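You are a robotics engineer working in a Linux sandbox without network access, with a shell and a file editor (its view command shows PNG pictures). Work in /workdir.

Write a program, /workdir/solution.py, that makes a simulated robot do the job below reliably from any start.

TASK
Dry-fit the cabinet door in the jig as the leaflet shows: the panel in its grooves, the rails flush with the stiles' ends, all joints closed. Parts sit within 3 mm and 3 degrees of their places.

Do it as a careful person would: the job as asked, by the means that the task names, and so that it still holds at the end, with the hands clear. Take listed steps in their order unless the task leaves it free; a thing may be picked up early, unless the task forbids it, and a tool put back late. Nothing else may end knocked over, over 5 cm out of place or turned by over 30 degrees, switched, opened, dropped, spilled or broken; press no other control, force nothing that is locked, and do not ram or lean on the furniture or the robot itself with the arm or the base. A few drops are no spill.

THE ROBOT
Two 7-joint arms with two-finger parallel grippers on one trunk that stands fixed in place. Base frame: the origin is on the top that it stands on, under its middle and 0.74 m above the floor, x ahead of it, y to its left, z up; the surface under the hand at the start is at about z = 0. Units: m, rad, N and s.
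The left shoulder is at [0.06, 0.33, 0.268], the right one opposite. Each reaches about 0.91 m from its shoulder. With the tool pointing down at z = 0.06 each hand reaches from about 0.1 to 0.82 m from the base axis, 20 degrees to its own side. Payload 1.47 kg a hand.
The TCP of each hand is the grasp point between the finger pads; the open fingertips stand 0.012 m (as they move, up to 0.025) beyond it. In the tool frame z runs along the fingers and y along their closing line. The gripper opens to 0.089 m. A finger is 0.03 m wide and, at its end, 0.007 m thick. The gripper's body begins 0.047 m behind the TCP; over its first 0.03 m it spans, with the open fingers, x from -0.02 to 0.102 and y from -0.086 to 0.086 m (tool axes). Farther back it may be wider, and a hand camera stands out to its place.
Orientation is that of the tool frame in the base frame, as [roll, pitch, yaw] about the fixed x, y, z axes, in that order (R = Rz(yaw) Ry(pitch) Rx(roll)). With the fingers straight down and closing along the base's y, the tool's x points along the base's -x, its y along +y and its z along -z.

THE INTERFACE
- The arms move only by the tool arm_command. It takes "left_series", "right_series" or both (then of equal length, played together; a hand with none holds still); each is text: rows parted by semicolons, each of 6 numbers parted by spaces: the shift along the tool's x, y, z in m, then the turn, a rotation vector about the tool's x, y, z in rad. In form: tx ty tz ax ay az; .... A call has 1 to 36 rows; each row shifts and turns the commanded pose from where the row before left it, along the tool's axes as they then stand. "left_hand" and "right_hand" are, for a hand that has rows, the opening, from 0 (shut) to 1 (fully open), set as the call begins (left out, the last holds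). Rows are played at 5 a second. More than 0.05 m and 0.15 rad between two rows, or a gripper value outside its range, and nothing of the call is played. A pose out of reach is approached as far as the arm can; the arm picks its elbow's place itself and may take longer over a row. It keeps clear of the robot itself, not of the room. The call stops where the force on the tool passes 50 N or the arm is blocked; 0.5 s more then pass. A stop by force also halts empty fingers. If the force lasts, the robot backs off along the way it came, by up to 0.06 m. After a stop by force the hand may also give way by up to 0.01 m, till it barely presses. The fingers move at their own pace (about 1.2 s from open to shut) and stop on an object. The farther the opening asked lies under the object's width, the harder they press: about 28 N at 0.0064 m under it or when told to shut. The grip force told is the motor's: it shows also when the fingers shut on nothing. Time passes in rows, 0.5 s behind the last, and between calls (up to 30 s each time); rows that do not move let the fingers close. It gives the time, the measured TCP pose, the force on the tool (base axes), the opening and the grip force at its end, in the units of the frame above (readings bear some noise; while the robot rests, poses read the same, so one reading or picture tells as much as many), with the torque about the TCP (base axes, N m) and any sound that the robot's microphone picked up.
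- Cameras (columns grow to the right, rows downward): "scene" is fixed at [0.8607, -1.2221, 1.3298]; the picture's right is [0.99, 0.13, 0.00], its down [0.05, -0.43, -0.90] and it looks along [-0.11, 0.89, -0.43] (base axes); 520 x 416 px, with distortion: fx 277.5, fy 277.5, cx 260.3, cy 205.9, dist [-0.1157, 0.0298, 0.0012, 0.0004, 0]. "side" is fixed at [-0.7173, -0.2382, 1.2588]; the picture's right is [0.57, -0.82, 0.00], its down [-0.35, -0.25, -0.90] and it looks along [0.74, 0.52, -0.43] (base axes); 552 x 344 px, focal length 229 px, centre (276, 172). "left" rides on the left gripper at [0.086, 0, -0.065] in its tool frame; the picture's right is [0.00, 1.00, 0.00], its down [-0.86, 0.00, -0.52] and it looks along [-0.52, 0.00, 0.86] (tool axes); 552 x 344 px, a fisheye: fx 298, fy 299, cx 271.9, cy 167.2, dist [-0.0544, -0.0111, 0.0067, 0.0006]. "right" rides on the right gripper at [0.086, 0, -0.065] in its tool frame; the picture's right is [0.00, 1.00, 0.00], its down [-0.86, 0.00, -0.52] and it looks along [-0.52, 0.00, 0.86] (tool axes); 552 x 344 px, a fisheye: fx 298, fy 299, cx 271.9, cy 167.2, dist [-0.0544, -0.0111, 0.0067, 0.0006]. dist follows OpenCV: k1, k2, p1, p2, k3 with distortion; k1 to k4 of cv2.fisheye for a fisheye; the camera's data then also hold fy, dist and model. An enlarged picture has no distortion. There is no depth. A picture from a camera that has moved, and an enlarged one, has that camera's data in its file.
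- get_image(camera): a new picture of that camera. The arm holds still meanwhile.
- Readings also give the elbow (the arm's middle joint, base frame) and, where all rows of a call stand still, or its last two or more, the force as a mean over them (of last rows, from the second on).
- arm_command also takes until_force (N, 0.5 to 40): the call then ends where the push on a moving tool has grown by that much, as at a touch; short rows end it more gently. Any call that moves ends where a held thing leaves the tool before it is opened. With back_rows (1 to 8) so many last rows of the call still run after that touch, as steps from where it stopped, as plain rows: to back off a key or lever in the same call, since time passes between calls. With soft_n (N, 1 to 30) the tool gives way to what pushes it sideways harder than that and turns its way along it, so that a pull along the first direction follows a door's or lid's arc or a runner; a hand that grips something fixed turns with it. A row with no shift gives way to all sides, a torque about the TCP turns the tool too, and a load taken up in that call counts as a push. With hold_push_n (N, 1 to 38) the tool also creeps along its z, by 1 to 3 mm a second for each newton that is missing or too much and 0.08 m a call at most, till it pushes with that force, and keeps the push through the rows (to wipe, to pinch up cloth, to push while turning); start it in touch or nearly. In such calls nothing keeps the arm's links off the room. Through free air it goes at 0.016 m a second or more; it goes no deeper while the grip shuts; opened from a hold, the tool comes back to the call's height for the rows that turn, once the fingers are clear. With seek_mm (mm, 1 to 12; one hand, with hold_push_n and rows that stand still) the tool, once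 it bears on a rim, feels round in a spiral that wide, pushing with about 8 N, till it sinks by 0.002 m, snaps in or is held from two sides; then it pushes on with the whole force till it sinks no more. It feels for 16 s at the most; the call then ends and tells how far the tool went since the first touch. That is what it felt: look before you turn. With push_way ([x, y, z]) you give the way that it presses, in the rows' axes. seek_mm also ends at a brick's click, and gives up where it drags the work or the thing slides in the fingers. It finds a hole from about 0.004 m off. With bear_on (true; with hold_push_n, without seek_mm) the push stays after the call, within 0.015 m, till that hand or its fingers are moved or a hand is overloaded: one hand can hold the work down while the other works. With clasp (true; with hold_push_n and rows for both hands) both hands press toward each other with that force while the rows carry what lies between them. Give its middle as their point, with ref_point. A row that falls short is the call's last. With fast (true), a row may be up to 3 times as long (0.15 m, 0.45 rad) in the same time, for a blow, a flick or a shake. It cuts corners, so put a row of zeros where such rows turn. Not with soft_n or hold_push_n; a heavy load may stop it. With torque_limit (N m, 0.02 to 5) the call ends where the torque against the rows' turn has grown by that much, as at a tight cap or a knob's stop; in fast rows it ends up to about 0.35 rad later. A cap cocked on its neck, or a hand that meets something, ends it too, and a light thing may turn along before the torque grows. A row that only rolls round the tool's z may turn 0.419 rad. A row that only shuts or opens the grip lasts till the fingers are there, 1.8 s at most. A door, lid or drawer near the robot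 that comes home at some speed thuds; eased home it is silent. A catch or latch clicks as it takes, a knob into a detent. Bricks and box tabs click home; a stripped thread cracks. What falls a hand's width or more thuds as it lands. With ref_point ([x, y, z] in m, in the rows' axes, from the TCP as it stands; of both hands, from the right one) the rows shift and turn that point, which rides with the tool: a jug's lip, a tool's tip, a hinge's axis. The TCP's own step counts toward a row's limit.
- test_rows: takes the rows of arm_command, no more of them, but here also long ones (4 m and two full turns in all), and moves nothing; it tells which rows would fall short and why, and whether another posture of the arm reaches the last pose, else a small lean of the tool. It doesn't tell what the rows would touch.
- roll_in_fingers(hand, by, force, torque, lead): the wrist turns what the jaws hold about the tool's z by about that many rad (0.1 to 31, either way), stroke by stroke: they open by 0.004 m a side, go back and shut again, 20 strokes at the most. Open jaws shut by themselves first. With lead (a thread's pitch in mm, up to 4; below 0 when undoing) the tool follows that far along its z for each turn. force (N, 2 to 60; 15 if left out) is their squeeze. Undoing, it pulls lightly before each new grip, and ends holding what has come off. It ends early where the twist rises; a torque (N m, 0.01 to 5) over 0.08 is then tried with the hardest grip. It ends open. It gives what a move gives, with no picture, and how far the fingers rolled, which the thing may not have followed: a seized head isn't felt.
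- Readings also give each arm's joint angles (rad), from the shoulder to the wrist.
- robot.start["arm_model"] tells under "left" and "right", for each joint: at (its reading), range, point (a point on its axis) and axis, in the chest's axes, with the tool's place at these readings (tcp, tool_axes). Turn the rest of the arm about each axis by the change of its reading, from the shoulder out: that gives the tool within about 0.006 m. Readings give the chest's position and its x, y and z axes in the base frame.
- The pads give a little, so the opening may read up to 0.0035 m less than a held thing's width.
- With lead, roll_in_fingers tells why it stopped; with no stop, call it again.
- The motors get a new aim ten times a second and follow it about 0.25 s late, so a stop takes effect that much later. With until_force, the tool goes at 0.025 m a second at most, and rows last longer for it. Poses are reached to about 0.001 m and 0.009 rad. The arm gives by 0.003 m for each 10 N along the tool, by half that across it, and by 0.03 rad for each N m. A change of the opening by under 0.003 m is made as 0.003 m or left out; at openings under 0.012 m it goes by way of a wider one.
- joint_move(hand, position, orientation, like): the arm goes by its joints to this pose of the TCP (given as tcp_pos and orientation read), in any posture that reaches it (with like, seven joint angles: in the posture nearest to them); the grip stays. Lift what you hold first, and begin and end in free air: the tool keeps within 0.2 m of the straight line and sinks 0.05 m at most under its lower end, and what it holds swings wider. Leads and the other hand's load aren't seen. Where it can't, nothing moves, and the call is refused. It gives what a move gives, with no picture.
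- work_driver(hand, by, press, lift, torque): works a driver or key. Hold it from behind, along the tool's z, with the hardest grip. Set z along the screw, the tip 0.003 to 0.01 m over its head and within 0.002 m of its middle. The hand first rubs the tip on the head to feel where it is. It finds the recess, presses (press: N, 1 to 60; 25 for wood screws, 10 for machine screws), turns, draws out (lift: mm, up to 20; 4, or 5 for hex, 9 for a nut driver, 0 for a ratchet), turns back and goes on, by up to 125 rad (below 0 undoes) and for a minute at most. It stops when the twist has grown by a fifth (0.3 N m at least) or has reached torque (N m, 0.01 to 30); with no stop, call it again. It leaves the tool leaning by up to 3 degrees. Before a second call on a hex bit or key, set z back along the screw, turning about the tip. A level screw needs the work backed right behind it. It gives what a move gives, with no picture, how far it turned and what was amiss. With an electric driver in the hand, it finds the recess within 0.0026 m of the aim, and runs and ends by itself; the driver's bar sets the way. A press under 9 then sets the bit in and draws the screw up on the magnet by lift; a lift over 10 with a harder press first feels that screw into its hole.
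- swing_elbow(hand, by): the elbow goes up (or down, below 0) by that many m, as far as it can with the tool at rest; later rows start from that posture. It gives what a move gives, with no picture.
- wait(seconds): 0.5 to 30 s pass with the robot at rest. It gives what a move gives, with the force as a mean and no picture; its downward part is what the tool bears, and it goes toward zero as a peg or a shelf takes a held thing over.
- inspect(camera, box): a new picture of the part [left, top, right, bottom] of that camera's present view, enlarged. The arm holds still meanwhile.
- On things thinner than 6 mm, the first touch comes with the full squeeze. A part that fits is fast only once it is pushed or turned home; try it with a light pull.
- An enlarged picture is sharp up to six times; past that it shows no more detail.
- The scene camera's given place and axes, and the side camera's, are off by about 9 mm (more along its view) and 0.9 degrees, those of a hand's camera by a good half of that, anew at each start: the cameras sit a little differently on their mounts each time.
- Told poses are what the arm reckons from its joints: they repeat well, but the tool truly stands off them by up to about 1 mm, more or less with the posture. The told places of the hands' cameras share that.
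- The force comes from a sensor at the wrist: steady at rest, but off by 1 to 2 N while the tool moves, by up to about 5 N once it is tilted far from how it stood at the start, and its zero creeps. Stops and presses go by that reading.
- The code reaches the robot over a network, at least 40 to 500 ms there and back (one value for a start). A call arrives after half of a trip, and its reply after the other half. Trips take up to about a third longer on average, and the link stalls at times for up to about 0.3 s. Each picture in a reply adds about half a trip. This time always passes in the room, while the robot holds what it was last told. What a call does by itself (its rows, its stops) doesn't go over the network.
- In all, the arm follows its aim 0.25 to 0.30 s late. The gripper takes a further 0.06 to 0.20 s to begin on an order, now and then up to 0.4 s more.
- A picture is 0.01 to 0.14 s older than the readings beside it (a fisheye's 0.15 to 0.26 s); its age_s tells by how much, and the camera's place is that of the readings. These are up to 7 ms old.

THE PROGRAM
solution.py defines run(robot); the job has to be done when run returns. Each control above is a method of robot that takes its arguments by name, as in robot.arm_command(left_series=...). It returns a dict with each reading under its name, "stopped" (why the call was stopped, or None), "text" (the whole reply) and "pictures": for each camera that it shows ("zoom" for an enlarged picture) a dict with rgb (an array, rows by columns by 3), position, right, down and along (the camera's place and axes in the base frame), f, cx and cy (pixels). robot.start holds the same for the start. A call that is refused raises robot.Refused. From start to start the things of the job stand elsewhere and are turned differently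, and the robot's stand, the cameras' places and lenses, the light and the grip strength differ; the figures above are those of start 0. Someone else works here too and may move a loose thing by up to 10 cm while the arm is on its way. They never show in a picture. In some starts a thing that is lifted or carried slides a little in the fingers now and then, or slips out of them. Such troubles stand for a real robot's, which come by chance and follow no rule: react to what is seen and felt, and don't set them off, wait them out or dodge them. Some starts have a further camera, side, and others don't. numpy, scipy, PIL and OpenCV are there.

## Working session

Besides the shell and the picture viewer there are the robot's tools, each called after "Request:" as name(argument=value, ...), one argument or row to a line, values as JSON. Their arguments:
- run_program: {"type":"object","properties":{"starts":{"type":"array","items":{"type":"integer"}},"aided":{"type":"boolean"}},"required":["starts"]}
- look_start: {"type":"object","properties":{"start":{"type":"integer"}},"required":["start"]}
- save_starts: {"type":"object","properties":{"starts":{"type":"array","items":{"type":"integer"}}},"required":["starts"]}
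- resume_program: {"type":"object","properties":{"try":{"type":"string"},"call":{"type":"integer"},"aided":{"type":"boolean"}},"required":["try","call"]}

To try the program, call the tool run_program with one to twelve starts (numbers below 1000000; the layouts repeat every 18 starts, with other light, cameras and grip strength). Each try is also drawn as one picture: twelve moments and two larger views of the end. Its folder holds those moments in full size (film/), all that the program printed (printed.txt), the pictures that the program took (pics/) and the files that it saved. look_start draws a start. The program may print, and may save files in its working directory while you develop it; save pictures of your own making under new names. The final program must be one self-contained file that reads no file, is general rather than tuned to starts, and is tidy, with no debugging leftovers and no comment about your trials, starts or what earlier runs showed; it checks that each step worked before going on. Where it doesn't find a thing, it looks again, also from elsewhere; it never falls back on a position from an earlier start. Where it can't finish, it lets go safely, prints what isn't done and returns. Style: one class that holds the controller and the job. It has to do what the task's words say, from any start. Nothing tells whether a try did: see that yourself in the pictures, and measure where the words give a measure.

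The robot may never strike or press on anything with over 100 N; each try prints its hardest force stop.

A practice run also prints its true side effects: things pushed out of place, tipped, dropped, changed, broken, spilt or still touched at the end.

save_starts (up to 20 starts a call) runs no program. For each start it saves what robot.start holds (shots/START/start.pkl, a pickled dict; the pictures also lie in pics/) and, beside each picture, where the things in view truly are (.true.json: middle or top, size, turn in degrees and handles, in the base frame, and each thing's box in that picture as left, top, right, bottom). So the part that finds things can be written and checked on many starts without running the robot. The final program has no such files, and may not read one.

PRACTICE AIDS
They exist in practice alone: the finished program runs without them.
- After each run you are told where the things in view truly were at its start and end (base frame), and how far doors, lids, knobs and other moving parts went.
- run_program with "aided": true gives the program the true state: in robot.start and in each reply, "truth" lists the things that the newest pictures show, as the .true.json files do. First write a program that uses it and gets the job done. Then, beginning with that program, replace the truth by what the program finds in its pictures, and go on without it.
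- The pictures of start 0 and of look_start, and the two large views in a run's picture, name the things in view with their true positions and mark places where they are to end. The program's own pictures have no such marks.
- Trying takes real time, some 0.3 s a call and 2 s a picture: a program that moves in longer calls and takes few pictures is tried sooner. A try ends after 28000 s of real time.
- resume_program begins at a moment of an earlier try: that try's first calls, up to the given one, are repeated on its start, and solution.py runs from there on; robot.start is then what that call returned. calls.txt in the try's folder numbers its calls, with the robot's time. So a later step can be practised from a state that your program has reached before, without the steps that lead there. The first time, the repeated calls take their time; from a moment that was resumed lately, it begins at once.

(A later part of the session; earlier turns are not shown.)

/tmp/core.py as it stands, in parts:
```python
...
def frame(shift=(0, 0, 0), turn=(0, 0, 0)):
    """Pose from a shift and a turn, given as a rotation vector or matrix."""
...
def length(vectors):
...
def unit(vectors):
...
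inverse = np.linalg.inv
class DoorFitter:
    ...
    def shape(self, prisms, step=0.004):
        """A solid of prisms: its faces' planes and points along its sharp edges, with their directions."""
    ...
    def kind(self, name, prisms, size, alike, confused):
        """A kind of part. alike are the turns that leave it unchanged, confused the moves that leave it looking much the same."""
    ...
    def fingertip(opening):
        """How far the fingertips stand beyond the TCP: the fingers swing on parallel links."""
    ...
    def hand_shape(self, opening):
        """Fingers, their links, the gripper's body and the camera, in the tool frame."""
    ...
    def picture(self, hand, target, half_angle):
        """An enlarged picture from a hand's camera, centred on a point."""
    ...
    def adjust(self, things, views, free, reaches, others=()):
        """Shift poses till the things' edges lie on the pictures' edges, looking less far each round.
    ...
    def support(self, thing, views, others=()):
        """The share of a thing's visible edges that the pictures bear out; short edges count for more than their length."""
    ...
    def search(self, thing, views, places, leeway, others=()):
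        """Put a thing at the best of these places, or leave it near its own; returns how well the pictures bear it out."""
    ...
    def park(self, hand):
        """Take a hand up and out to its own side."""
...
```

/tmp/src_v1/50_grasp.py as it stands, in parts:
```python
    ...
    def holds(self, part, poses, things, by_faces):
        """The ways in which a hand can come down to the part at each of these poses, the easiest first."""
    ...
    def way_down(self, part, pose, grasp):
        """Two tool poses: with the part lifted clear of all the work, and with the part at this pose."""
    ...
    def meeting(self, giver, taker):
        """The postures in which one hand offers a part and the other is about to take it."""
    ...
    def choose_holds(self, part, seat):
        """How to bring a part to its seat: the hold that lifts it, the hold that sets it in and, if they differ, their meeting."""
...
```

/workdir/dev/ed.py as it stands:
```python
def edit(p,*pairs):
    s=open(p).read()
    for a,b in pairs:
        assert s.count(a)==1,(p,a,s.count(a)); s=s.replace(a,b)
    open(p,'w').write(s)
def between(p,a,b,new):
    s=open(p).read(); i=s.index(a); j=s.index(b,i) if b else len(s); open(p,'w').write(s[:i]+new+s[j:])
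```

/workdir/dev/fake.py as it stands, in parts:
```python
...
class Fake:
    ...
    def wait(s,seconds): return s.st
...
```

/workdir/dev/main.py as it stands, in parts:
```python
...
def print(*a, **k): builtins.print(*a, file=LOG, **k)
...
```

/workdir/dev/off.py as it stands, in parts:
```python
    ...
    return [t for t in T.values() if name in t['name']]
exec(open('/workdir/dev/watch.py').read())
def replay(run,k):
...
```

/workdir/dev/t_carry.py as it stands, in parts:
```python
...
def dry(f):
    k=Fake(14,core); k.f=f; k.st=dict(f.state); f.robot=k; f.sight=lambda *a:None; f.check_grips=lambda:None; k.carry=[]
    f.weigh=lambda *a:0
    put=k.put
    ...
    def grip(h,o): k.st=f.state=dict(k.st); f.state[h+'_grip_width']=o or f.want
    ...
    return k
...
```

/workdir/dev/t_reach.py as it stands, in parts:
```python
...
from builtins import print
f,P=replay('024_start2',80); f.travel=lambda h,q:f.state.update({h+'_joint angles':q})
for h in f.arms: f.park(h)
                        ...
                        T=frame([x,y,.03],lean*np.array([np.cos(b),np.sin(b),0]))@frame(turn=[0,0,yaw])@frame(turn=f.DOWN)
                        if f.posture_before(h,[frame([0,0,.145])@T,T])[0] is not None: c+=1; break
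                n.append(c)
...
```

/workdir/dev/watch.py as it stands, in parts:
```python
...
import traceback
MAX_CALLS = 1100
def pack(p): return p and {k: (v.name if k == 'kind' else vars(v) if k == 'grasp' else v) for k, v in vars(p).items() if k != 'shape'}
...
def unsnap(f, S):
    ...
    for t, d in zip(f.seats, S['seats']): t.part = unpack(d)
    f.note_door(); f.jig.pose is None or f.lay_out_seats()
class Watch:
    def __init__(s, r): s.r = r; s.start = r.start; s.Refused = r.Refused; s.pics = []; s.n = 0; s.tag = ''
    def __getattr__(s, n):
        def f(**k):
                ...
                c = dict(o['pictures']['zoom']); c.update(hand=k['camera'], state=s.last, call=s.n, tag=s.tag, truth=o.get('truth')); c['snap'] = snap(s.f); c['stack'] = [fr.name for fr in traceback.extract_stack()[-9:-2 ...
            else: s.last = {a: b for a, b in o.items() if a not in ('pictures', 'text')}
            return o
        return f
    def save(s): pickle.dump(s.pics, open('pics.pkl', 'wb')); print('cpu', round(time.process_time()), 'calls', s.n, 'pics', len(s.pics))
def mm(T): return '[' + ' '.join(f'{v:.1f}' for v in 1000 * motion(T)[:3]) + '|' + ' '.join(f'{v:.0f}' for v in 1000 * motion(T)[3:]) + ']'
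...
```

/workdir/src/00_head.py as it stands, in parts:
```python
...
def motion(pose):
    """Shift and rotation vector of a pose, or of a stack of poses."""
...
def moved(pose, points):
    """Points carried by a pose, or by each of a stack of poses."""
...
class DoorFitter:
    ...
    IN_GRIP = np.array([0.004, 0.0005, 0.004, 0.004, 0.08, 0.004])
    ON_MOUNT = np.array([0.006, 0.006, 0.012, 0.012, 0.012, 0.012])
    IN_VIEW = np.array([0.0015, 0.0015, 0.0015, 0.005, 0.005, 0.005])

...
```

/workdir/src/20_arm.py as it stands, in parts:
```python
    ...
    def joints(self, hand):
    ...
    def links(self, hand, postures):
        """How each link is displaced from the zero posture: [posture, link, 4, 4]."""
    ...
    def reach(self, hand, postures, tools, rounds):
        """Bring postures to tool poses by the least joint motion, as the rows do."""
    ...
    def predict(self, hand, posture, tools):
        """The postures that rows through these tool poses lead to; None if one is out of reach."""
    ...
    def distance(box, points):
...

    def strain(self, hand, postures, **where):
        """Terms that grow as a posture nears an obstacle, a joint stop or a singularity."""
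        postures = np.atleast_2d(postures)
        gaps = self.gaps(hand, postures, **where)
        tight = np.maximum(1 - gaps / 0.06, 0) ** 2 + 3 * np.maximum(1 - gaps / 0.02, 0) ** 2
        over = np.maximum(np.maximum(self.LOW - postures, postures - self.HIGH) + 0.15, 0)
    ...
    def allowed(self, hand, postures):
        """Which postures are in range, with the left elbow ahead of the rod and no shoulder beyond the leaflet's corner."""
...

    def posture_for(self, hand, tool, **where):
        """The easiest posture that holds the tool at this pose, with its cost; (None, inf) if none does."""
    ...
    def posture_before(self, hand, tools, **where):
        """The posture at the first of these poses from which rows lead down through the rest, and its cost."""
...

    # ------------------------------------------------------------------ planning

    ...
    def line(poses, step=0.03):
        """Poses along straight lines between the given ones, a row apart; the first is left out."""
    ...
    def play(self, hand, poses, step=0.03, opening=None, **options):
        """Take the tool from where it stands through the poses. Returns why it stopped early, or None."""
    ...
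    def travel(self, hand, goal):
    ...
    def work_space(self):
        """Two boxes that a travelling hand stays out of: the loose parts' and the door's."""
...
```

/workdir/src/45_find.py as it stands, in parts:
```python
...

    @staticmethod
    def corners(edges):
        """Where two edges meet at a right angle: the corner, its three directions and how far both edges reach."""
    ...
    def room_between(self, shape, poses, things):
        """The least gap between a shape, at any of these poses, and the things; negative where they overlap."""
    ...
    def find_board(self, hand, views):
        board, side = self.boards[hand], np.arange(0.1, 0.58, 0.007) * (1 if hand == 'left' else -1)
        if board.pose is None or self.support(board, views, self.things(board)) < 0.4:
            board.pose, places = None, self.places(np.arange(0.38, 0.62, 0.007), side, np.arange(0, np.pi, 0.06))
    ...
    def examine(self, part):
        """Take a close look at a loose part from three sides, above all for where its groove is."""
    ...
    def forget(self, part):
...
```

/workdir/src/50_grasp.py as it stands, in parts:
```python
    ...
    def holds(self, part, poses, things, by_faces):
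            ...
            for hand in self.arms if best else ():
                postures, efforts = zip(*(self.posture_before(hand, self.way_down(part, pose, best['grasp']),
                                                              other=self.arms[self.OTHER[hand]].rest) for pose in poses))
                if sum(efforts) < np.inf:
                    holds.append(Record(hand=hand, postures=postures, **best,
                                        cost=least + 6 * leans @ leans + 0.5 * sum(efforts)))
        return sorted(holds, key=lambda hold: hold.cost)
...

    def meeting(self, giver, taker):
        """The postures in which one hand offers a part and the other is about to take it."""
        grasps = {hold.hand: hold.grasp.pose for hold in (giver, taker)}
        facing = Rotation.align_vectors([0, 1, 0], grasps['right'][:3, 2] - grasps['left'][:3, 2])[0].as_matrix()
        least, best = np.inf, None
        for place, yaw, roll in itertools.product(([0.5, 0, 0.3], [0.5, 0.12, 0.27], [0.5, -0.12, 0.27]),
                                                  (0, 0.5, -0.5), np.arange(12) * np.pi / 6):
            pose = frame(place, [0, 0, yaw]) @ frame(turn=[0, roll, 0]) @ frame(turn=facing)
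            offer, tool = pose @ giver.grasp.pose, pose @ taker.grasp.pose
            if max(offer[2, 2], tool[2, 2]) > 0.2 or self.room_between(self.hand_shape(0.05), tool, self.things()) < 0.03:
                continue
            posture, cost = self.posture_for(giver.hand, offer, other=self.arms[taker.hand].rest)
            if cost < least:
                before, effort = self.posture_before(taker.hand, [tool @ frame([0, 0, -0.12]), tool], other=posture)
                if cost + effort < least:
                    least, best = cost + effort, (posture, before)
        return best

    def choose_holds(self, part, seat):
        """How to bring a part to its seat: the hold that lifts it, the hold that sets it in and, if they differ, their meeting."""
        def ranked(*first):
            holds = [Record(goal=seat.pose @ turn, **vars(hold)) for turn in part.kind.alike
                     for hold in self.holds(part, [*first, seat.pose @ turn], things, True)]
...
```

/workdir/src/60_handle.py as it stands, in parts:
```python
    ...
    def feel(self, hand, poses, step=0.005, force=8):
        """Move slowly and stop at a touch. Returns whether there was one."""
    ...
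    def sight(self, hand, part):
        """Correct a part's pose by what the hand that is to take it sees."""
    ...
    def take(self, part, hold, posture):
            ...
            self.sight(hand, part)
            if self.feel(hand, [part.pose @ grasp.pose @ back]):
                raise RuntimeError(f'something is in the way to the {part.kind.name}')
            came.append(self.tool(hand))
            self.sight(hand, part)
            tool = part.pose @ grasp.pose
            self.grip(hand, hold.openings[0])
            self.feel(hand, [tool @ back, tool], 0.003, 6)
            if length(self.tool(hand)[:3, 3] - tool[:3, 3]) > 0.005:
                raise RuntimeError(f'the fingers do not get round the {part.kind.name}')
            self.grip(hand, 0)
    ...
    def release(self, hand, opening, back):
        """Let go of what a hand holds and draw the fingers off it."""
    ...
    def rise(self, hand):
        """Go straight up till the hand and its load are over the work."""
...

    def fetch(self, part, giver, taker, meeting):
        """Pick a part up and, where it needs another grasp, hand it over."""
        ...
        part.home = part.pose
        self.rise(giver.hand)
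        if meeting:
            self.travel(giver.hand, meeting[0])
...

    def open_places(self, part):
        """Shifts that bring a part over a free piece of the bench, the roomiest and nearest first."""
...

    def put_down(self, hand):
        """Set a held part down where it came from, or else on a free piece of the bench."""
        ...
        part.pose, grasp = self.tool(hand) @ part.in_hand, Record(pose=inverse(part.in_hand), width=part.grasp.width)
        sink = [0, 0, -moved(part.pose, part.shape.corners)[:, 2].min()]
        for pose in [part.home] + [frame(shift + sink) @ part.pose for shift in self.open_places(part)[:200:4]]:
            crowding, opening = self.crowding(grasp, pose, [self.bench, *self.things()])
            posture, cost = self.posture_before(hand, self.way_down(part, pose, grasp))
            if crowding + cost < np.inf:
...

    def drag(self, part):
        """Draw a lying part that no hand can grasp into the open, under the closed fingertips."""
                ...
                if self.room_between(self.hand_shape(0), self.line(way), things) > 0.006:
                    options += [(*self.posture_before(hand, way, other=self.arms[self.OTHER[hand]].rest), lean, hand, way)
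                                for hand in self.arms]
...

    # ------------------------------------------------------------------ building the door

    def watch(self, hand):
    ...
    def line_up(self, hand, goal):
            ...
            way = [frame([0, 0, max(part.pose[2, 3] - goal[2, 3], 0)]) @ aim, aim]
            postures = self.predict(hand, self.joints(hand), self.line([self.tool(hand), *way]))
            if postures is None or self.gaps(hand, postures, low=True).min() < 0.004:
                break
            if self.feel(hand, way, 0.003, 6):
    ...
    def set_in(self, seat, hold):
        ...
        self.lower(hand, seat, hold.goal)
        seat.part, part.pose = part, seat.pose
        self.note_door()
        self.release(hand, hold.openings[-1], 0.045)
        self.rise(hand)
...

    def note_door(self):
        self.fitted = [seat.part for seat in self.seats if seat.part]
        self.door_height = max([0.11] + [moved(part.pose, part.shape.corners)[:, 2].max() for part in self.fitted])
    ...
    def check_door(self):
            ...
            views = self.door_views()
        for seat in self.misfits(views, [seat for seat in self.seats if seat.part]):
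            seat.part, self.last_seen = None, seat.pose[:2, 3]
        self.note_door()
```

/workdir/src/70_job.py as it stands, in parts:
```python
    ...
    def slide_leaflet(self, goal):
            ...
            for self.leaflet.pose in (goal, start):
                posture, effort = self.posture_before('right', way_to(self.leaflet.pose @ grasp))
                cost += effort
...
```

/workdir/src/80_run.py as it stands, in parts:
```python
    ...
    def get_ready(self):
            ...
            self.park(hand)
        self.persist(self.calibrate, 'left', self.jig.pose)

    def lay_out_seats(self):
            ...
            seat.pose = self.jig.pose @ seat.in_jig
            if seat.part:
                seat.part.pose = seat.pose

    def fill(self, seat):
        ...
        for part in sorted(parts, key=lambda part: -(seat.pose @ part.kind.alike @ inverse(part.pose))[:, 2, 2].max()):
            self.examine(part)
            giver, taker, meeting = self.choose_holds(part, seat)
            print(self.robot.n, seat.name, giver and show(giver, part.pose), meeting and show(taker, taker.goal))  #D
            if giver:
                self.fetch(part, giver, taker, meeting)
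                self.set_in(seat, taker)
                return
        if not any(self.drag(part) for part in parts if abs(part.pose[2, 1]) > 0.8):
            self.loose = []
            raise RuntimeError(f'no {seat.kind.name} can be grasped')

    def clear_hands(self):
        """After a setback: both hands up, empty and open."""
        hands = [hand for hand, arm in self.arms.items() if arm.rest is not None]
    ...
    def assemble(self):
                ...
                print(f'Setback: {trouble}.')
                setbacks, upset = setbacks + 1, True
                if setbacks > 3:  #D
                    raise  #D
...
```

```bash
cd /workdir && cat > /tmp/e.py <<'E'
from ed import *
between('src/20_arm.py',"    def posture_for(","    # ------------------------------------------------------------------ planning",'''    def postures_at(self, hand, tool):
        """Postures that hold the tool at a pose, with the elbow anywhere from one side over the top to the other."""
        arm = self.arms[hand]
        wrist = tool[:3, 3] - 0.25 * tool[:3, 2] - arm.foot - [0, 0, 0.268]
        if length(wrist) > 0.72:
            return np.zeros((0, 7))
        sense, bend = arm.screws[0, 1, 0], np.arccos((length(wrist) - 0.06) / 0.67)
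        side, swivels = unit(np.cross([0, 0, 1], wrist)), np.linspace(-1.5, 1.5, 19)[:, None]
        out = np.cos(swivels) * np.cross(unit(wrist), side) + np.sin(swivels) * side
        upper = np.cos(bend + 0.25) * unit(wrist) + np.sin(bend + 0.25) * out
        forward = np.where((upper @ (wrist * [1, 1, 0]) > 0) | (hand == 'left'), 1, -1)[:, None]
        hinge = forward * unit(np.cross([0, 0, 1], upper))
        seeds = np.zeros((len(swivels), 7))
        seeds[:, 0] = sense * np.arctan2(-hinge[:, 0], hinge[:, 1])
        seeds[:, 1] = forward[:, 0] * np.arccos(upper[:, 2])
        seeds[:, 2] = arm.screws[2, 1, 0] * np.arctan2(hinge @ wrist, np.cross(hinge, upper) @ wrist)
        seeds[:, 3] = 2 * bend + 0.4
        pointing = tool[:3, 2] @ self.links(hand, seeds)[:, 3, :3, :3]
        seeds[:, 4] = arm.screws[4, 1, 0] * np.arctan2(pointing[:, 1], pointing[:, 0])
        seeds[:, 5] = np.arccos(pointing[:, 2].clip(-1, 1))
        local = inverse(self.forward(hand, seeds)[0]) @ tool
        seeds[:, 6] = np.arctan2(local[:, 1, 0], local[:, 0, 0]) * arm.screws[6, 1, 0]
        postures, miss = self.reach(hand, seeds, tool, 8)
        postures[:, 6] = (postures[:, 6] + np.pi) % (2 * np.pi) - np.pi
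        return postures[(miss < 5e-4) & self.allowed(hand, postures)]

    def posture_for(self, hand, *tools, **where):
        """The easiest posture at the first of these poses from which rows lead down through the rest, and its cost."""
        ways = self.postures_at(hand, tools[-1])[:, None]
        for tool in self.line(tools[::-1], 0.04):
            if len(ways):
                postures, miss = self.reach(hand, ways[:, 0], tool, 4)
                ways = np.concatenate([postures[:, None], ways], 1)[(miss < 0.002) & self.allowed(hand, postures)]
        if len(ways):
            ways = ways[self.gaps(hand, ways[:, 0], **where).min(1) > 0.012]
        if not len(ways):
            return None, np.inf
        postures = ways.reshape(-1, 7)
        gaps = self.gaps(hand, postures, low=len(tools) > 1, **where)
        costs = np.where(gaps.min(1) > 0.018, length(self.strain(hand, postures, gaps)), np.inf)
        costs = min(len(tools), 2) * costs.reshape(len(ways), -1).max(1) + np.minimum(ways[:, -1, 2] ** 2, 2)
        return ways[costs.argmin(), 0] if costs.min() < np.inf else None, costs.min()

''')
edit('src/20_arm.py',('''    def strain(self, hand, postures, **where):''','''    def strain(self, hand, postures, gaps=None):'''),
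('''        postures = np.atleast_2d(postures)
        gaps = self.gaps(hand, postures, **where)
''','''        gaps = self.gaps(hand, postures) if gaps is None else gaps
'''))
edit('src/50_grasp.py',('''self.posture_before(hand, self.way_down(part, pose, best['grasp']),
                                                              other''','''self.posture_for(hand, *self.way_down(part, pose, best['grasp']),
                                                           other'''),
("self.posture_before(taker.hand, [tool @ frame([0, 0, -0.12]), tool], other","self.posture_for(taker.hand, tool @ frame([0, 0, -0.12]), tool, other"))
edit('src/60_handle.py',("posture_before(hand, self.way_down","posture_for(hand, *self.way_down"),("posture_before(hand, way,","posture_for(hand, *way,"))
edit('src/70_job.py',("posture_before('right', way_to","posture_for('right', *way_to"))
edit('dev/t_reach.py',("f.posture_before(h,[frame([0,0,.145])@T,T])","f.posture_for(h,frame([0,0,.145])@T,T)"))
E
dev/py /tmp/e.py; dev/py - <<'E'
from off import *
from builtins import print
f,P=replay('024_start2',80)
for h in f.arms:
    print(h,f.arms[h].screws[:,[2,0,1],[1,2,0]].round(2).tolist(), f.arms[h].tool[:3,2])
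    T=frame([.42,.3 if h=='left' else -.2,.03],[.2,.3,0])@frame(turn=f.DOWN)
    r=f.reach; 
    def r2(h,q,T,n): o=r(h,q,T,n); print(np.abs(o[0]-q).max(0),o[1].max()); return o
    f.reach=r2; print(len(f.postures_at(h,T))); f.reach=r
    t=time.time(); print(f.posture_for(h,frame([0,0,.145])@T,T),time.time()-t)
E
(dev/py dev/t_reach.py "np.arange(.6,0,-.08)" > /tmp/a.txt 2>&1 & dev/py dev/t_reach.py "np.arange(-.04,-.56,-.08)" > /tmp/b.txt 2>&1; wait); cat /tmp/a.txt; tail -n +2 /tmp/b.txt
```

```text
left [[0.0, 0.0, -1.0], [-0.0, 1.0, 0.0], [-0.0, 0.0, -1.0], [-0.0, 1.0, -0.0], [-0.0, 0.0, -1.0], [-0.0, 1.0, 0.0], [-0.0, 0.0, -1.0]] [ 0.0001 -0.      1.    ]
[0.1711 0.1161 0.0836 0.1136 0.0848 0.0989 0.2378] 5.943772554296086e-16
14
(array([-1.3824,  0.4975,  1.7017,  2.1797, -0.5504,  1.4628, -2.5316]), np.float64(3.0571646926538936)) 0.014699459075927734
right [[0.0, 0.0, 1.0], [0.0, 1.0, 0.0], [-0.0, -0.0, 1.0], [0.0, 1.0, 0.0], [0.0, -0.0, 1.0], [0.0, 1.0, 0.0], [0.0, -0.0, 1.0]] [ 0.0001 -0.      1.    ]
[0.1678 0.1067 0.0793 0.1106 0.083  0.0887 0.2417] 5.216780721184103e-16
14
(array([-1.3441,  0.5899,  1.6946,  2.2182, -0.296 ,  1.231 , -2.5755]), np.float64(1.4652936353194146)) 0.014361858367919922
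       0.14  0.20  0.26  0.32  0.38  0.44  0.50  0.56  0.62  0.68
 0.60  .1.0  L2.0  L4.0  L4.0  L4.0  L4.0  L4.0  L4.0  L3.0  L2.0
 0.52  .0.0  .2.0  L2.0  L4.0  L4.0  L4.0  L4.0  L4.0  L3.0  L3.0
 0.44  .0.0  .2.0  .2.0  L2.0  L4.0  L4.0  L4.0  L4.0  L4.0  L3.0
 0.36  .0.0  .0.0  .2.0  L2.0  L2.1  L3.1  L4.0  L4.0  L4.0  L3.0
 0.28  .0.0  .0.0  .2.0  .3.0  .3.0  L3.1  L3.1  L4.0  L4.0  L3.0
 0.20  .0.0  .0.0  .0.0  .2.2  .2.1  L3R1  L4R2  L4.2  L4.1  L3.0
 0.12  .0.0  .0.0  .1.1  L2.2  L2R1  L3R2  L3R1  L3R1  L2.1  L2.1
 0.04  .0.0  .0.0  .0.0  L2R1  .0.0  .0.0  .0.0  .0.0  L1R0  .1.0
-0.04  .0.0  .0.0  .1.1  L3R3  L3R3  L2R2  L1R1  .0.0  .0.0  .1.0
-0.12  .0.0  .0.0  .1.1  L3R3  L3R4  L4R4  L1R3  L1R3  .1R2  .0R2
-0.20  .0.0  .0.0  .1.1  L2R3  L3R4  L2R4  L2R4  .2R4  .0R3  .0R3
-0.28  .0.0  .1.0  L1.1  L1R3  L2R3  .2R4  .2R4  .0R4  .0R3  .0R3
-0.36  .0.0  .0.0  .0.2  .2R3  .1R3  .1R4  .0R4  .0R4  .0R3  .0R3
-0.44  .0.0  .0.2  .0.2  .0R3  .0R4  .0R4  .0R4  .0R4  .0R3  .0R3
-0.52  .0.2  .0R2  .0R2  .0R4  .0R4  .0R4  .0R4  .0R4  .0R3  .0R3
```

```bash
cd /workdir && cat > /tmp/e.py <<'E'
from ed import *
H='src/60_handle.py'
edit(H,
('''    @staticmethod
    def slips(part):''','''    def has_room(self, hand, poses):
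        """Whether rows from the present posture get through these poses with the arm clear."""
        postures = self.predict(hand, self.joints(hand), self.line([self.tool(hand), *poses]))
        return postures is not None and self.gaps(hand, postures, low=True).min() > 0.006

    def force(self, hand):
        self.state = self.at_rest = self.robot.wait(seconds=0.5)
        return np.array(self.state[hand + '_contact_force'])

    @staticmethod
    def slips(part):'''),
('''            if self.feel(hand, [part.pose @ grasp.pose @ back]):
''','''            tool = part.pose @ grasp.pose
            if not self.has_room(hand, [tool @ back, tool]) or self.feel(hand, [tool @ back]):
'''),
('''            self.grip(hand, hold.openings[0])
            self.feel(hand, [tool @ back, tool], 0.003, 6)
''','''            self.grip(hand, hold.openings[0])
            part.tare = self.force(hand)
            self.feel(hand, [tool @ back, tool], 0.003, 6)
'''),
('''    def fetch(self, part, giver, taker, meeting):''','''    def lift(self, hold):
        """Lift the part just gripped, upright so that it does not jam in a slot, and feel that nothing hangs on it."""
        hand, part = hold.hand, self.arms[hold.hand].load
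        across, tool = part.pose[:3, 1], self.tool(hand)
        if abs(across[2]) < 0.25:
            up, lowest = unit([0, 0, 1] - across[2] * across), moved(part.pose, part.shape.corners)[:, 2].min()
            foot = part.pose[:3, 3] - up * (part.pose[2, 3] - lowest - 0.007)
            tool = frame(foot, np.cross(up, [0, 0, 1])) @ frame(-foot) @ tool
        caught = self.feel(hand, [frame([0, 0, 0.001]) @ tool, frame([0, 0, 0.025]) @ tool], force=12)
        weight = (part.tare - self.force(hand))[2]
        print('   weight', part.kind.name, round(weight, 2), caught)  #D
        if caught or weight > 0.9 + 7500 * part.kind.size.prod():
            self.feel(hand, [tool])
            self.release(hand, hold.openings[0], 0.05)
            raise RuntimeError(f'something holds on to the {part.kind.name}')
        self.rise(hand)

    def fetch(self, part, giver, taker, meeting):'''),
("        self.rise(giver.hand)\n","        self.lift(giver)\n"),
('''            postures = self.predict(hand, self.joints(hand), self.line([self.tool(hand), *way]))
            if postures is None or self.gaps(hand, postures, low=True).min() < 0.004:
''','''            if not self.has_room(hand, way):
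'''),
('''        for seat in self.misfits(views, [seat for seat in self.seats if seat.part]):
''','''        framed = self.panel if self.seats[-1].part else None
        for seat in self.misfits(views, [seat for seat in self.seats if seat.part and seat.kind is not framed]):
'''))
between(H,"    def open_places(","    def put_down(",'''    def on_bench(self, points, margin):
        x, y, _ = moved(inverse(self.wall.pose), points).T
        return (x < 0.702 - margin) & (y > margin - 1.08) & (y < 0.133 - margin)

    def open_places(self, part, pose):
        """The part's pose shifted to rest on free pieces of the bench, the roomiest and nearest first."""
        spots = self.places(np.arange(0.31, 0.62, 0.02), np.arange(-0.5, 0.66, 0.02), [0])[:, :3, 3]
        shifts = spots[self.on_bench(spots, 0.09)] - [*pose[:2, 3], moved(pose, part.shape.corners)[:, 2].min()]
        taken = np.vstack([moved(thing.pose, thing.shape.points * scale)[:, :2]
                           for thing in self.things(part) for scale in (1, 0.5)])
        room = np.array([cdist((moved(pose, part.shape.filling) + shift)[:, :2], taken).min() for shift in shifts])
        order = np.argsort(0.15 * length(shifts) - np.minimum(room, 0.06))
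        return [frame(shift) @ pose for shift in shifts[order[room[order] > 0.028]]]

''')
edit(H,('''        sink = [0, 0, -moved(part.pose, part.shape.corners)[:, 2].min()]
        for pose in [part.home] + [frame(shift + sink) @ part.pose for shift in self.open_places(part)[:200:4]]:
''','''        for pose in [part.home, *self.open_places(part, part.pose)[:200:4]]:
'''))
between(H,"    def drag(","    # ------------------------------------------------------------------ building",'''    # ------------------------------------------------------------------ parts that no hand can grasp

    @staticmethod
    def apart(part, pose):
        """How far a part's corners have to go at most to reach a pose, and the like pose for which that is least."""
        poses = pose @ part.kind.alike
        spans = length(moved(poses - part.pose, part.shape.corners)).max(1)
        return spans.min(), poses[spans.argmin()]

    def strokes(self, part, tools, opening, cost):
        """How either hand can come down, go through these tool poses and rise, touching nothing but the part."""
        high = frame([0, 0, self.door_height + 0.045 - tools[0][2, 3]])
        tools = [high @ tools[0], *tools, frame([0, 0, 0.08]) @ tools[-1]]
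        if self.room_between(self.hand_shape(opening), self.line(tools), self.things(part)) < 0.003:
            return []
        found = [(hand, *self.posture_for(hand, *tools, other=self.arms[self.OTHER[hand]].rest)) for hand in self.arms]
        return [Record(hand=hand, posture=posture, cost=cost + effort, opening=opening, tools=tools[1:-1])
                for hand, posture, effort in found if posture is not None]

    def touch_down(self, part, stroke):
        """Begin a stroke: come down till the fingers touch. Returns the force that the hand felt in the air."""
        hand, tool = stroke.hand, stroke.tools[0]
        self.park(self.OTHER[hand])
        self.travel(hand, stroke.posture)
        self.forget(part)
        self.sight(hand, part)
        if not self.has_room(hand, stroke.tools):
            raise RuntimeError(f'the {hand} arm has no room at the {part.kind.name}')
        self.grip(hand, stroke.opening)
        tare = self.force(hand)
        if not self.feel(hand, [frame([0, 0, 0.006]) @ tool], force=5):
            self.feel(hand, [frame([0, 0, -0.01]) @ tool], 0.001, 3)
        print('   touch', hand, mm(inverse(tool) @ self.tool(hand)), self.force(hand) - tare)  #D
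        if self.tool(hand)[2, 3] > tool[2, 3] + 0.004:
            raise RuntimeError(f'something is in the way to the {part.kind.name}')
        return tare

    def presses(self, part):
        """Tool poses, with opening and cost, that set both fingertips on a part's upper face."""
        axis = np.abs(part.pose[2, :3]).argmax()
        up, side = np.eye(3)[axis] * np.sign(part.pose[2, axis]), np.eye(3)[axis - 1]
        face = frame(up * part.kind.size / 2, np.c_[side, np.cross(up, side), up])
        for lean, bearing in itertools.product((0.1, -0.1, 0.45, -0.45, 0.8, -0.8), np.arange(8) * np.pi / 4):
            tips = face @ frame(turn=[0, 0, bearing]) @ frame(turn=[0, np.pi + lean, 0])
            opening = np.clip((part.kind.size / (np.abs(tips[:3, 1]) + 1e-9)).min() - 0.025, 0, 0.08)
            yield part.pose @ tips @ frame([-0.015 * np.sign(tips[:3, 0] @ -up), 0, -self.fingertip(opening)]), opening, 8 * abs(lean)

    def drag(self, part):
        """Draw a part under the fingertips to where it can be stood up or grasped, or else into the open."""
        axis, things = np.abs(part.pose[2, :3]).argmax(), self.things(part)
        level = frame(turn=np.cross(part.pose[2, :3], np.eye(3)[axis] * -np.sign(part.pose[2, axis])))
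        goals = [pose for pose in self.open_places(part, part.pose @ level) if 0.04 < self.apart(part, pose)[0] < 0.3]
        if part.kind is self.panel:
            good = (self.apart(part, berth @ frame([0, 0, 0.008]))[1] for berth in self.berths(part)[:90:3] if self.pivots(part, berth))
        else:
            good = (pose for pose in goals[:45:3] if self.holds(part, [pose], [self.bench, *things], False))
        presses = [press for press in self.presses(part) if self.strokes(part, press[:1], *press[1:])]
        for goal in itertools.chain(good, goals[self.relooks % 5:100:5]) if presses else ():
            end = frame([0, 0, part.pose[2, 3] - goal[2, 3]]) @ goal @ inverse(level)
            if self.room_between(part.shape, frame([0, 0, 0.002]) @ self.line([part.pose, end], 0.012), things) < -0.002:
                continue
            strokes = [stroke for tool, opening, cost in presses
                       for stroke in self.strokes(part, [tool, end @ inverse(part.pose) @ tool], opening, cost)]
            if strokes:
                stroke = min(strokes, key=lambda stroke: stroke.cost)
                hand, (first, last) = stroke.hand, stroke.tools
                print('   drag', hand, part.kind.name, part.pose[:3, 3], 'to', goal[:3, 3], round(motion(end @ inverse(part.pose))[5], 2), first[:3, 2], stroke.opening)  #D
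                self.touch_down(part, stroke)
                self.play(hand, [self.tool(hand)] * 3 + [last @ inverse(first) @ self.tool(hand)], 0.004,
                          hold_push_n=6, push_way=(-first[2, :3]).tolist())
                print('   dragged', self.state['stopped'], self.state[hand + '_contact_force'], self.tool(hand)[:3, 3] - last[:3, 3])  #D
                self.last_seen = goal[:2, 3]
                return True
        return False

    def berths(self, part):
        """Poses in which the panel lies flat with a long edge along the jig or a board, the nearest first; z points away."""
        berths = []
        for thing, quarter in itertools.product([self.jig, *self.boards.values()], range(4)):
            depth, span = np.roll(thing.shape.high[:2], quarter)
            side = frame(turn=[0, 0, quarter * np.pi / 2]) @ frame([depth + 0.047, 0, 0.003], np.roll(np.eye(3), 1, 0))
            if thing.pose is not None:
                berths += [thing.pose @ side @ frame([along, 0, 0]) for along in np.arange(0.03 - span, span - 0.029, 0.01)]
        berths = [berth for berth in berths if self.on_bench(moved(berth, np.array([[0, 0, 0], [0, 0, 0.06]])), 0.02).all()
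                  and self.room_between(part.shape, berth @ frame([0, 0, 0.008]), self.things(part)) > 0.003]
        return sorted(berths, key=lambda berth: self.apart(part, berth)[0])

    def pivots(self, part, berth):
        """The strokes by which one fingertip shoves the panel home into a berth and swings it up. The other passes over it."""
        strokes = []
        for lean, sense in itertools.product((0.28, 0.12), (1, -1)):
            opening = 0.007 / lean
            tool = (frame(turn=[np.pi / 2 + lean, 0, 0]) @ frame([0, -opening / 2, -self.fingertip(opening)])
                    @ frame(turn=np.diag([sense, sense, 1])))
            arc = [(0.094 * np.sin(angle), 0.094 * np.cos(angle) - 0.047) for angle in np.linspace(0, np.pi / 2, 4)]
            tools = [berth @ frame([0, *tip]) @ tool for tip in [(0.007 * lean - 0.003, 0.074), *arc]]
            strokes += self.strokes(part, tools, opening, 0)
        return strokes

    def stand_up(self, part):
        """Swing a flat panel up onto its edge, if it lies in a berth, and leave it balanced there."""
        berths = [berth for berth in self.berths(part) if self.apart(part, berth)[0] < 0.025]
        found = next(((berth, strokes) for berth in berths if (strokes := self.pivots(part, berth))), None)
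        if not found:
            return False
        berth, stroke = found[0], min(found[1], key=lambda stroke: stroke.cost)
        hand, up, out = stroke.hand, berth[:3, 1], berth[:3, 2]
        print('   stand up', hand, berth[:3, 3], out, stroke.opening)  #D
        tare = self.touch_down(part, stroke)
        self.play(hand, [frame(up * (0.0015 + 3e-4 * (self.force(hand) - tare) @ up)) @ self.tool(hand)])
        self.feel(hand, [frame(-0.031 * out) @ self.tool(hand)], 0.002, 3)
        rays = [np.cos(angle) * out + np.sin(angle) * up for angle in np.linspace(0, 1.45, 11)]
        for ray, next_ray in zip(rays, rays[1:]):
            push = (self.force(hand) - tare) @ ray
            print('   arc', round(push, 1), np.round(1000 * moved(inverse(berth) @ self.tool(hand) @ inverse(stroke.tools[1]) @ berth, np.array([[0, 0, 0.047]]))[0] + [0, 3, 47], 1), self.picture(hand, self.tool(hand)[:3, 3] - [0, 0, 0.04], 0.55) and '')  #D
            give = np.clip((push - 5) / 4000, -0.001, 0.001)
            self.play(hand, [frame(0.094 * (next_ray - ray) + give * next_ray) @ self.tool(hand)], 0.003)
        for _ in range(4):
            top = frame((self.tool(hand) @ inverse(stroke.tools[1]) @ berth @ [0, 0, 0.047, 1])[:3], berth[:3, :3])
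            poses = top @ [frame(turn=[tilt - np.pi / 2, 0, 0]) @ frame([along, 0, -0.047])
                           for tilt in np.linspace(-0.4, 0.4, 41) for along in np.linspace(-0.02, 0.02, 11)]
            part.pose = poses[len(poses) // 2]
            quality = self.search(part, [self.picture(hand, part.pose[:3, 3], 0.55)], poses, self.ON_EDGE, self.things())
            print('   balance', round(quality, 2), round(part.pose[:3, 2] @ out, 3), self.force(hand) - tare)  #D
            if abs(part.pose[:3, 2] @ out) < 0.012 or quality < 0.4:
                break
            self.play(hand, [frame(0.094 * (up - part.pose[:3, 2])) @ self.tool(hand)], 0.002)
        self.play(hand, [frame(0.006 * up) @ self.tool(hand)], 0.001)
        return True

''')
edit('src/00_head.py',("    ON_MOUNT =","    ON_EDGE = np.array([0.004, 0.002, 0.001, 0.05, 0.002, 0.02])\n    ON_MOUNT ="))
edit('src/45_find.py',('''        if board.pose is None or self.support(''','''        if board.pose is not None:
            self.adjust([board], views, [(board, self.ON_BENCH)], (8, 6, 4, 3, 2, 2), self.things(board))
        if board.pose is None or self.support('''))
edit('src/80_run.py',('''            self.examine(part)
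''','''            self.examine(part)
            if self.apart(part, seat.pose)[0] < 0.0025:
                self.forget(part)
                return self.note_door(seat, part)
'''),
('''                self.set_in(seat, taker)
                return
        if not any(self.drag(part) for part in parts if abs(part.pose[2, 1]) > 0.8):
            self.loose = []
            raise RuntimeError(f'no {seat.kind.name} can be grasped')
''','''                return self.set_in(seat, taker)
        if not any(part.kind is self.panel and self.stand_up(part) or self.drag(part) for part in parts):
            self.loose = []
            raise RuntimeError(f'no {seat.kind.name} can be grasped')
        return self.clear_hands()
'''),('"""After a setback: both hands up, empty and open."""','"""Both hands up, empty and open."""'),
("                setbacks, upset = setbacks + 1, True\n","                setbacks, upset, self.relooks = setbacks + 1, True, self.relooks + 1\n"))
edit(H,('''        seat.part, part.pose = part, seat.pose
        self.note_door()
''','''        self.note_door(seat, part)
'''),('''    def note_door(self):
''','''    def note_door(self, seat, part):
        """Note that a part sits in a seat, or none."""
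        seat.part = part
        if part:
            part.pose = seat.pose
'''),('''            seat.part, self.last_seen = None, seat.pose[:2, 3]
        self.note_door()
''','''            self.note_door(seat, None)
            self.last_seen = seat.pose[:2, 3]
'''))
edit('src/80_run.py',('''            if seat.part:
                seat.part.pose = seat.pose
''','''            self.note_door(seat, seat.part)
'''))
edit('dev/watch.py',("f.note_door(); f.jig.pose","f.jig.pose"),("MAX_CALLS = 1100","MAX_CALLS = 1800"),
("else: s.last = {a: b for a, b in o.items() if a not in ('pictures', 'text')}","else: s.last = {a: b for a, b in o.items() if a not in ('pictures', 'text', 'truth')}; s.trace.append((s.n, n, s.last, [fr.name for fr in traceback.extract_stack()[-7:-1]]))"),
("s.pics = [];","s.pics = []; s.trace = [];"),("def save(s): ","def save(s): pickle.dump(s.trace, open('trace.pkl', 'wb')); "))
G='src/50_grasp.py'
between(G,"    def meeting(","    def choose_holds(",'''    def meeting(self, giver, taker):
        """The postures in which one hand offers a part and the other is about to take it: low, and not over the door."""
        grasps = {hold.hand: hold.grasp.pose for hold in (giver, taker)}
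        facing = Rotation.align_vectors([0, 1, 0], grasps['right'][:3, 2] - grasps['left'][:3, 2])[0].as_matrix()
        places = np.array([[0.49, self.jig.pose[1, 3] + y, z] for y in (0, 0.12, -0.12, 0.22, -0.22) for z in (0.2, 0.25, 0.3)])
        risks = 60 * places[:, 2] - 40 * np.minimum(self.distance(self.work_space()[1], places * [1, 1, 0]), 0.12)
        least, best = np.inf, None
        for k, yaw, roll in itertools.product(np.argsort(risks), (0, 0.5, -0.5), np.arange(12) * np.pi / 6):
            pose = frame(places[k], [0, 0, yaw]) @ frame(turn=[0, roll, 0]) @ frame(turn=facing)
            offer, tool = pose @ giver.grasp.pose, pose @ taker.grasp.pose
            if max(offer[2, 2], tool[2, 2]) > 0.2 or risks[k] + 4 > least:
                continue
            posture, cost = self.posture_for(giver.hand, offer, other=self.arms[taker.hand].rest)
            cost += risks[k] + (0 if posture is None else length(posture - giver.postures[0]))
            if cost < least and self.room_between(self.hand_shape(0.05), tool, self.things()) > 0.03:
                before, effort = self.posture_for(taker.hand, tool @ frame([0, 0, -0.12]), tool, other=posture)
                cost += effort + (0 if before is None else length(before - taker.postures[-1]))
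                if cost < least:
                    least, best = cost, (posture, before)
        return best

''')
edit(G,("cost=least + 6 * leans @ leans + 0.5 * sum(efforts)))","cost=least + 6 * leans @ leans + 0.5 * sum(efforts) + length(postures[0] - postures[-1])))"))
edit('dev/t_carry.py',("f.weigh=lambda *a:0","f.force=lambda h:np.zeros(3)"))
E
dev/py /tmp/e.py; (dev/py dev/t_carry.py 024_start2 024_start5 024_start7 024_start1 > /tmp/a.txt 2>&1 &  dev/py dev/t_carry.py 024_start0 024_start4 024_start14 > /tmp/b.txt 2>&1; wait); cat /tmp/a.txt /tmp/b.txt
```

```text
start2 27 stile r w19 o[45, 45] t[ 0  0 10] lean8 c3 - calls 4 rows 52 len 0.37 [ 0.5 -0.2] [0.52 0.02 0.2 ] 4s
start2 38 rail r w19 o[45, 45] t[ -1   0 -15] lean30 c8 - calls 5 rows 80 len 0.52 [0.35 0.04] [0.41 0.41 0.22] 6s
024_start2 53 FAIL RuntimeError('something is in the way to the rail')
start2 70 panel l w6 o[32, 32] t[-22   0 -28] lean16 c8 - calls 18 rows 162 len 0.56 [0.42 0.02] [0.5  0.41 0.27] 7s
024_start5 28 FAIL RuntimeError('the right arm does not get through')
start5 41 rail l w19 o[45, 45] t[  0   0 -17] lean0 c5 - calls 12 rows 169 len 0.47 [0.53 0.06] [0.59 0.34 0.23] 5s
024_start5 56 FAIL RuntimeError('something is in the way to the rail')
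start7 28 stile r w19 o[45, 45] t[ 0  0 10] lean0 c3 - calls 4 rows 57 len 0.48 [ 0.48 -0.39] [ 0.49 -0.06  0.21] 4s
start7 39 rail l w19 o[45, 45] t[  3   0 -16] lean15 c4 - calls 4 rows 50 len 0.51 [ 0.39 -0.05] [0.61 0.24 0.22] 1s
024_start7 54 FAIL RuntimeError('something is in the way to the rail')
start7 71 panel l w6 o[32, 32] t[  0   0 -29] lean7 c7 - calls 27 rows 153 len 0.60 [ 0.46 -0.06] [0.48 0.39 0.25] 6s
start1 28 stile r w19 o[45, 45] t[ 0  0 10] lean0 c3 - calls 4 rows 50 len 0.34 [ 0.51 -0.06] [0.53 0.13 0.19] 4s
start1 39 rail l w19 o[35, 45] t[-12   0 -16] lean15 c9 - calls 14 rows 66 len 0.48 [0.38 0.13] [0.44 0.45 0.22] 5s
024_start1 56 FAIL RuntimeError('something is in the way to the rail')
024_start1 66 FAIL RuntimeError('something is in the way to the rail')
start1 81 panel l w6 o[32, 32] t[  0   0 -29] lean7 c5 - calls 11 rows 68 len 0.52 [0.45 0.13] [0.53 0.49 0.24] 3s
start1 92 stile r w19 o[45, 45] t[  0   0 -10] lean0 c4 - calls 5 rows 60 len 0.47 [ 0.5 -0.2] [0.53 0.13 0.23] 2s
start0 28 stile r w19 o[27, 45] t[ 0  0 25] lean0 c25 - calls 5 rows 66 len 0.43 [ 0.47 -0.25] [0.54 0.02 0.22] 11s
start0 39 rail l w19 o[45, 45] t[  0   0 -17] lean0 c7 - calls 23 rows 196 len 0.53 [0.48 0.11] [0.58 0.44 0.25] 5s
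start0 50 rail l w19 o[45, 45] t[ -3   0 -16] lean18 c8 - calls 27 rows 175 len 0.55 [0.46 0.11] [0.58 0.44 0.22] 6s
024_start0 73 FAIL RuntimeError('the right arm does not get through')
start0 90 panel l w6 o[32, 32] t[-22   0 -28] lean15 c7 - calls 19 rows 137 len 0.53 [0.43 0.02] [0.47 0.39 0.28] 7s
start0 101 stile r w19 o[45, 45] t[  0   0 -10] lean0 c3 - calls 5 rows 68 len 0.47 [ 0.47 -0.28] [0.52 0.02 0.25] 2s
start0 112 stile r w19 o[45, 45] t[  0   0 -10] lean0 c3 - calls 5 rows 64 len 0.46 [ 0.47 -0.28] [0.52 0.02 0.25] 2s
start4 28 stile r w19 o[45, 45] t[ 0  0 10] lean0 c3 - calls 4 rows 55 len 0.38 [ 0.45 -0.17] [0.5  0.04 0.21] 4s
start4 40 stile r w19 o[45] t[-40   0 -10] lean0 c5 l calls 23 rows 172 len 0.65 [ 0.49 -0.34] [0.52 0.04 0.29] 22s
start4 53 rail l w19 o[45, 45] t[ -3   0 -24] lean15 c6 - calls 5 rows 45 len 0.42 [0.37 0.13] [0.51 0.37 0.21] 3s
024_start4 68 FAIL RuntimeError('something is in the way to the rail')
start4 85 panel l w6 o[32, 32] t[ -4   0 -28] lean15 c7 - calls 9 rows 48 len 0.50 [0.44 0.04] [0.5  0.39 0.25] 5s
start4 112 stile r w57 o[73] t[-60   5   0] lean0 c13 l calls 27 rows 117 len 0.85 [ 0.48 -0.16] [0.51 0.26 0.25] 22s
start14 24 stile r w19 o[45, 45] t[ 0  0 10] lean4 c3 - calls 5 rows 71 len 0.57 [ 0.45 -0.37] [0.52 0.03 0.21] 3s
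start14 35 rail l w19 o[45, 45] t[  0   0 -17] lean0 c10 - calls 43 rows 329 len 0.86 [0.37 0.07] [0.67 0.41 0.22] 13s
024_start14 52 FAIL RuntimeError('something is in the way to the rail')
start14 69 panel l w6 o[32, 32] t[-22   0 -28] lean15 c7 - calls 21 rows 125 len 0.49 [0.45 0.03] [0.47 0.36 0.26] 7s
start14 82 stile r w19 o[45, 45] t[  0   0 -10] lean0 c4 - calls 5 rows 76 len 0.48 [ 0.45 -0.28] [0.52 0.03 0.25] 3s
```

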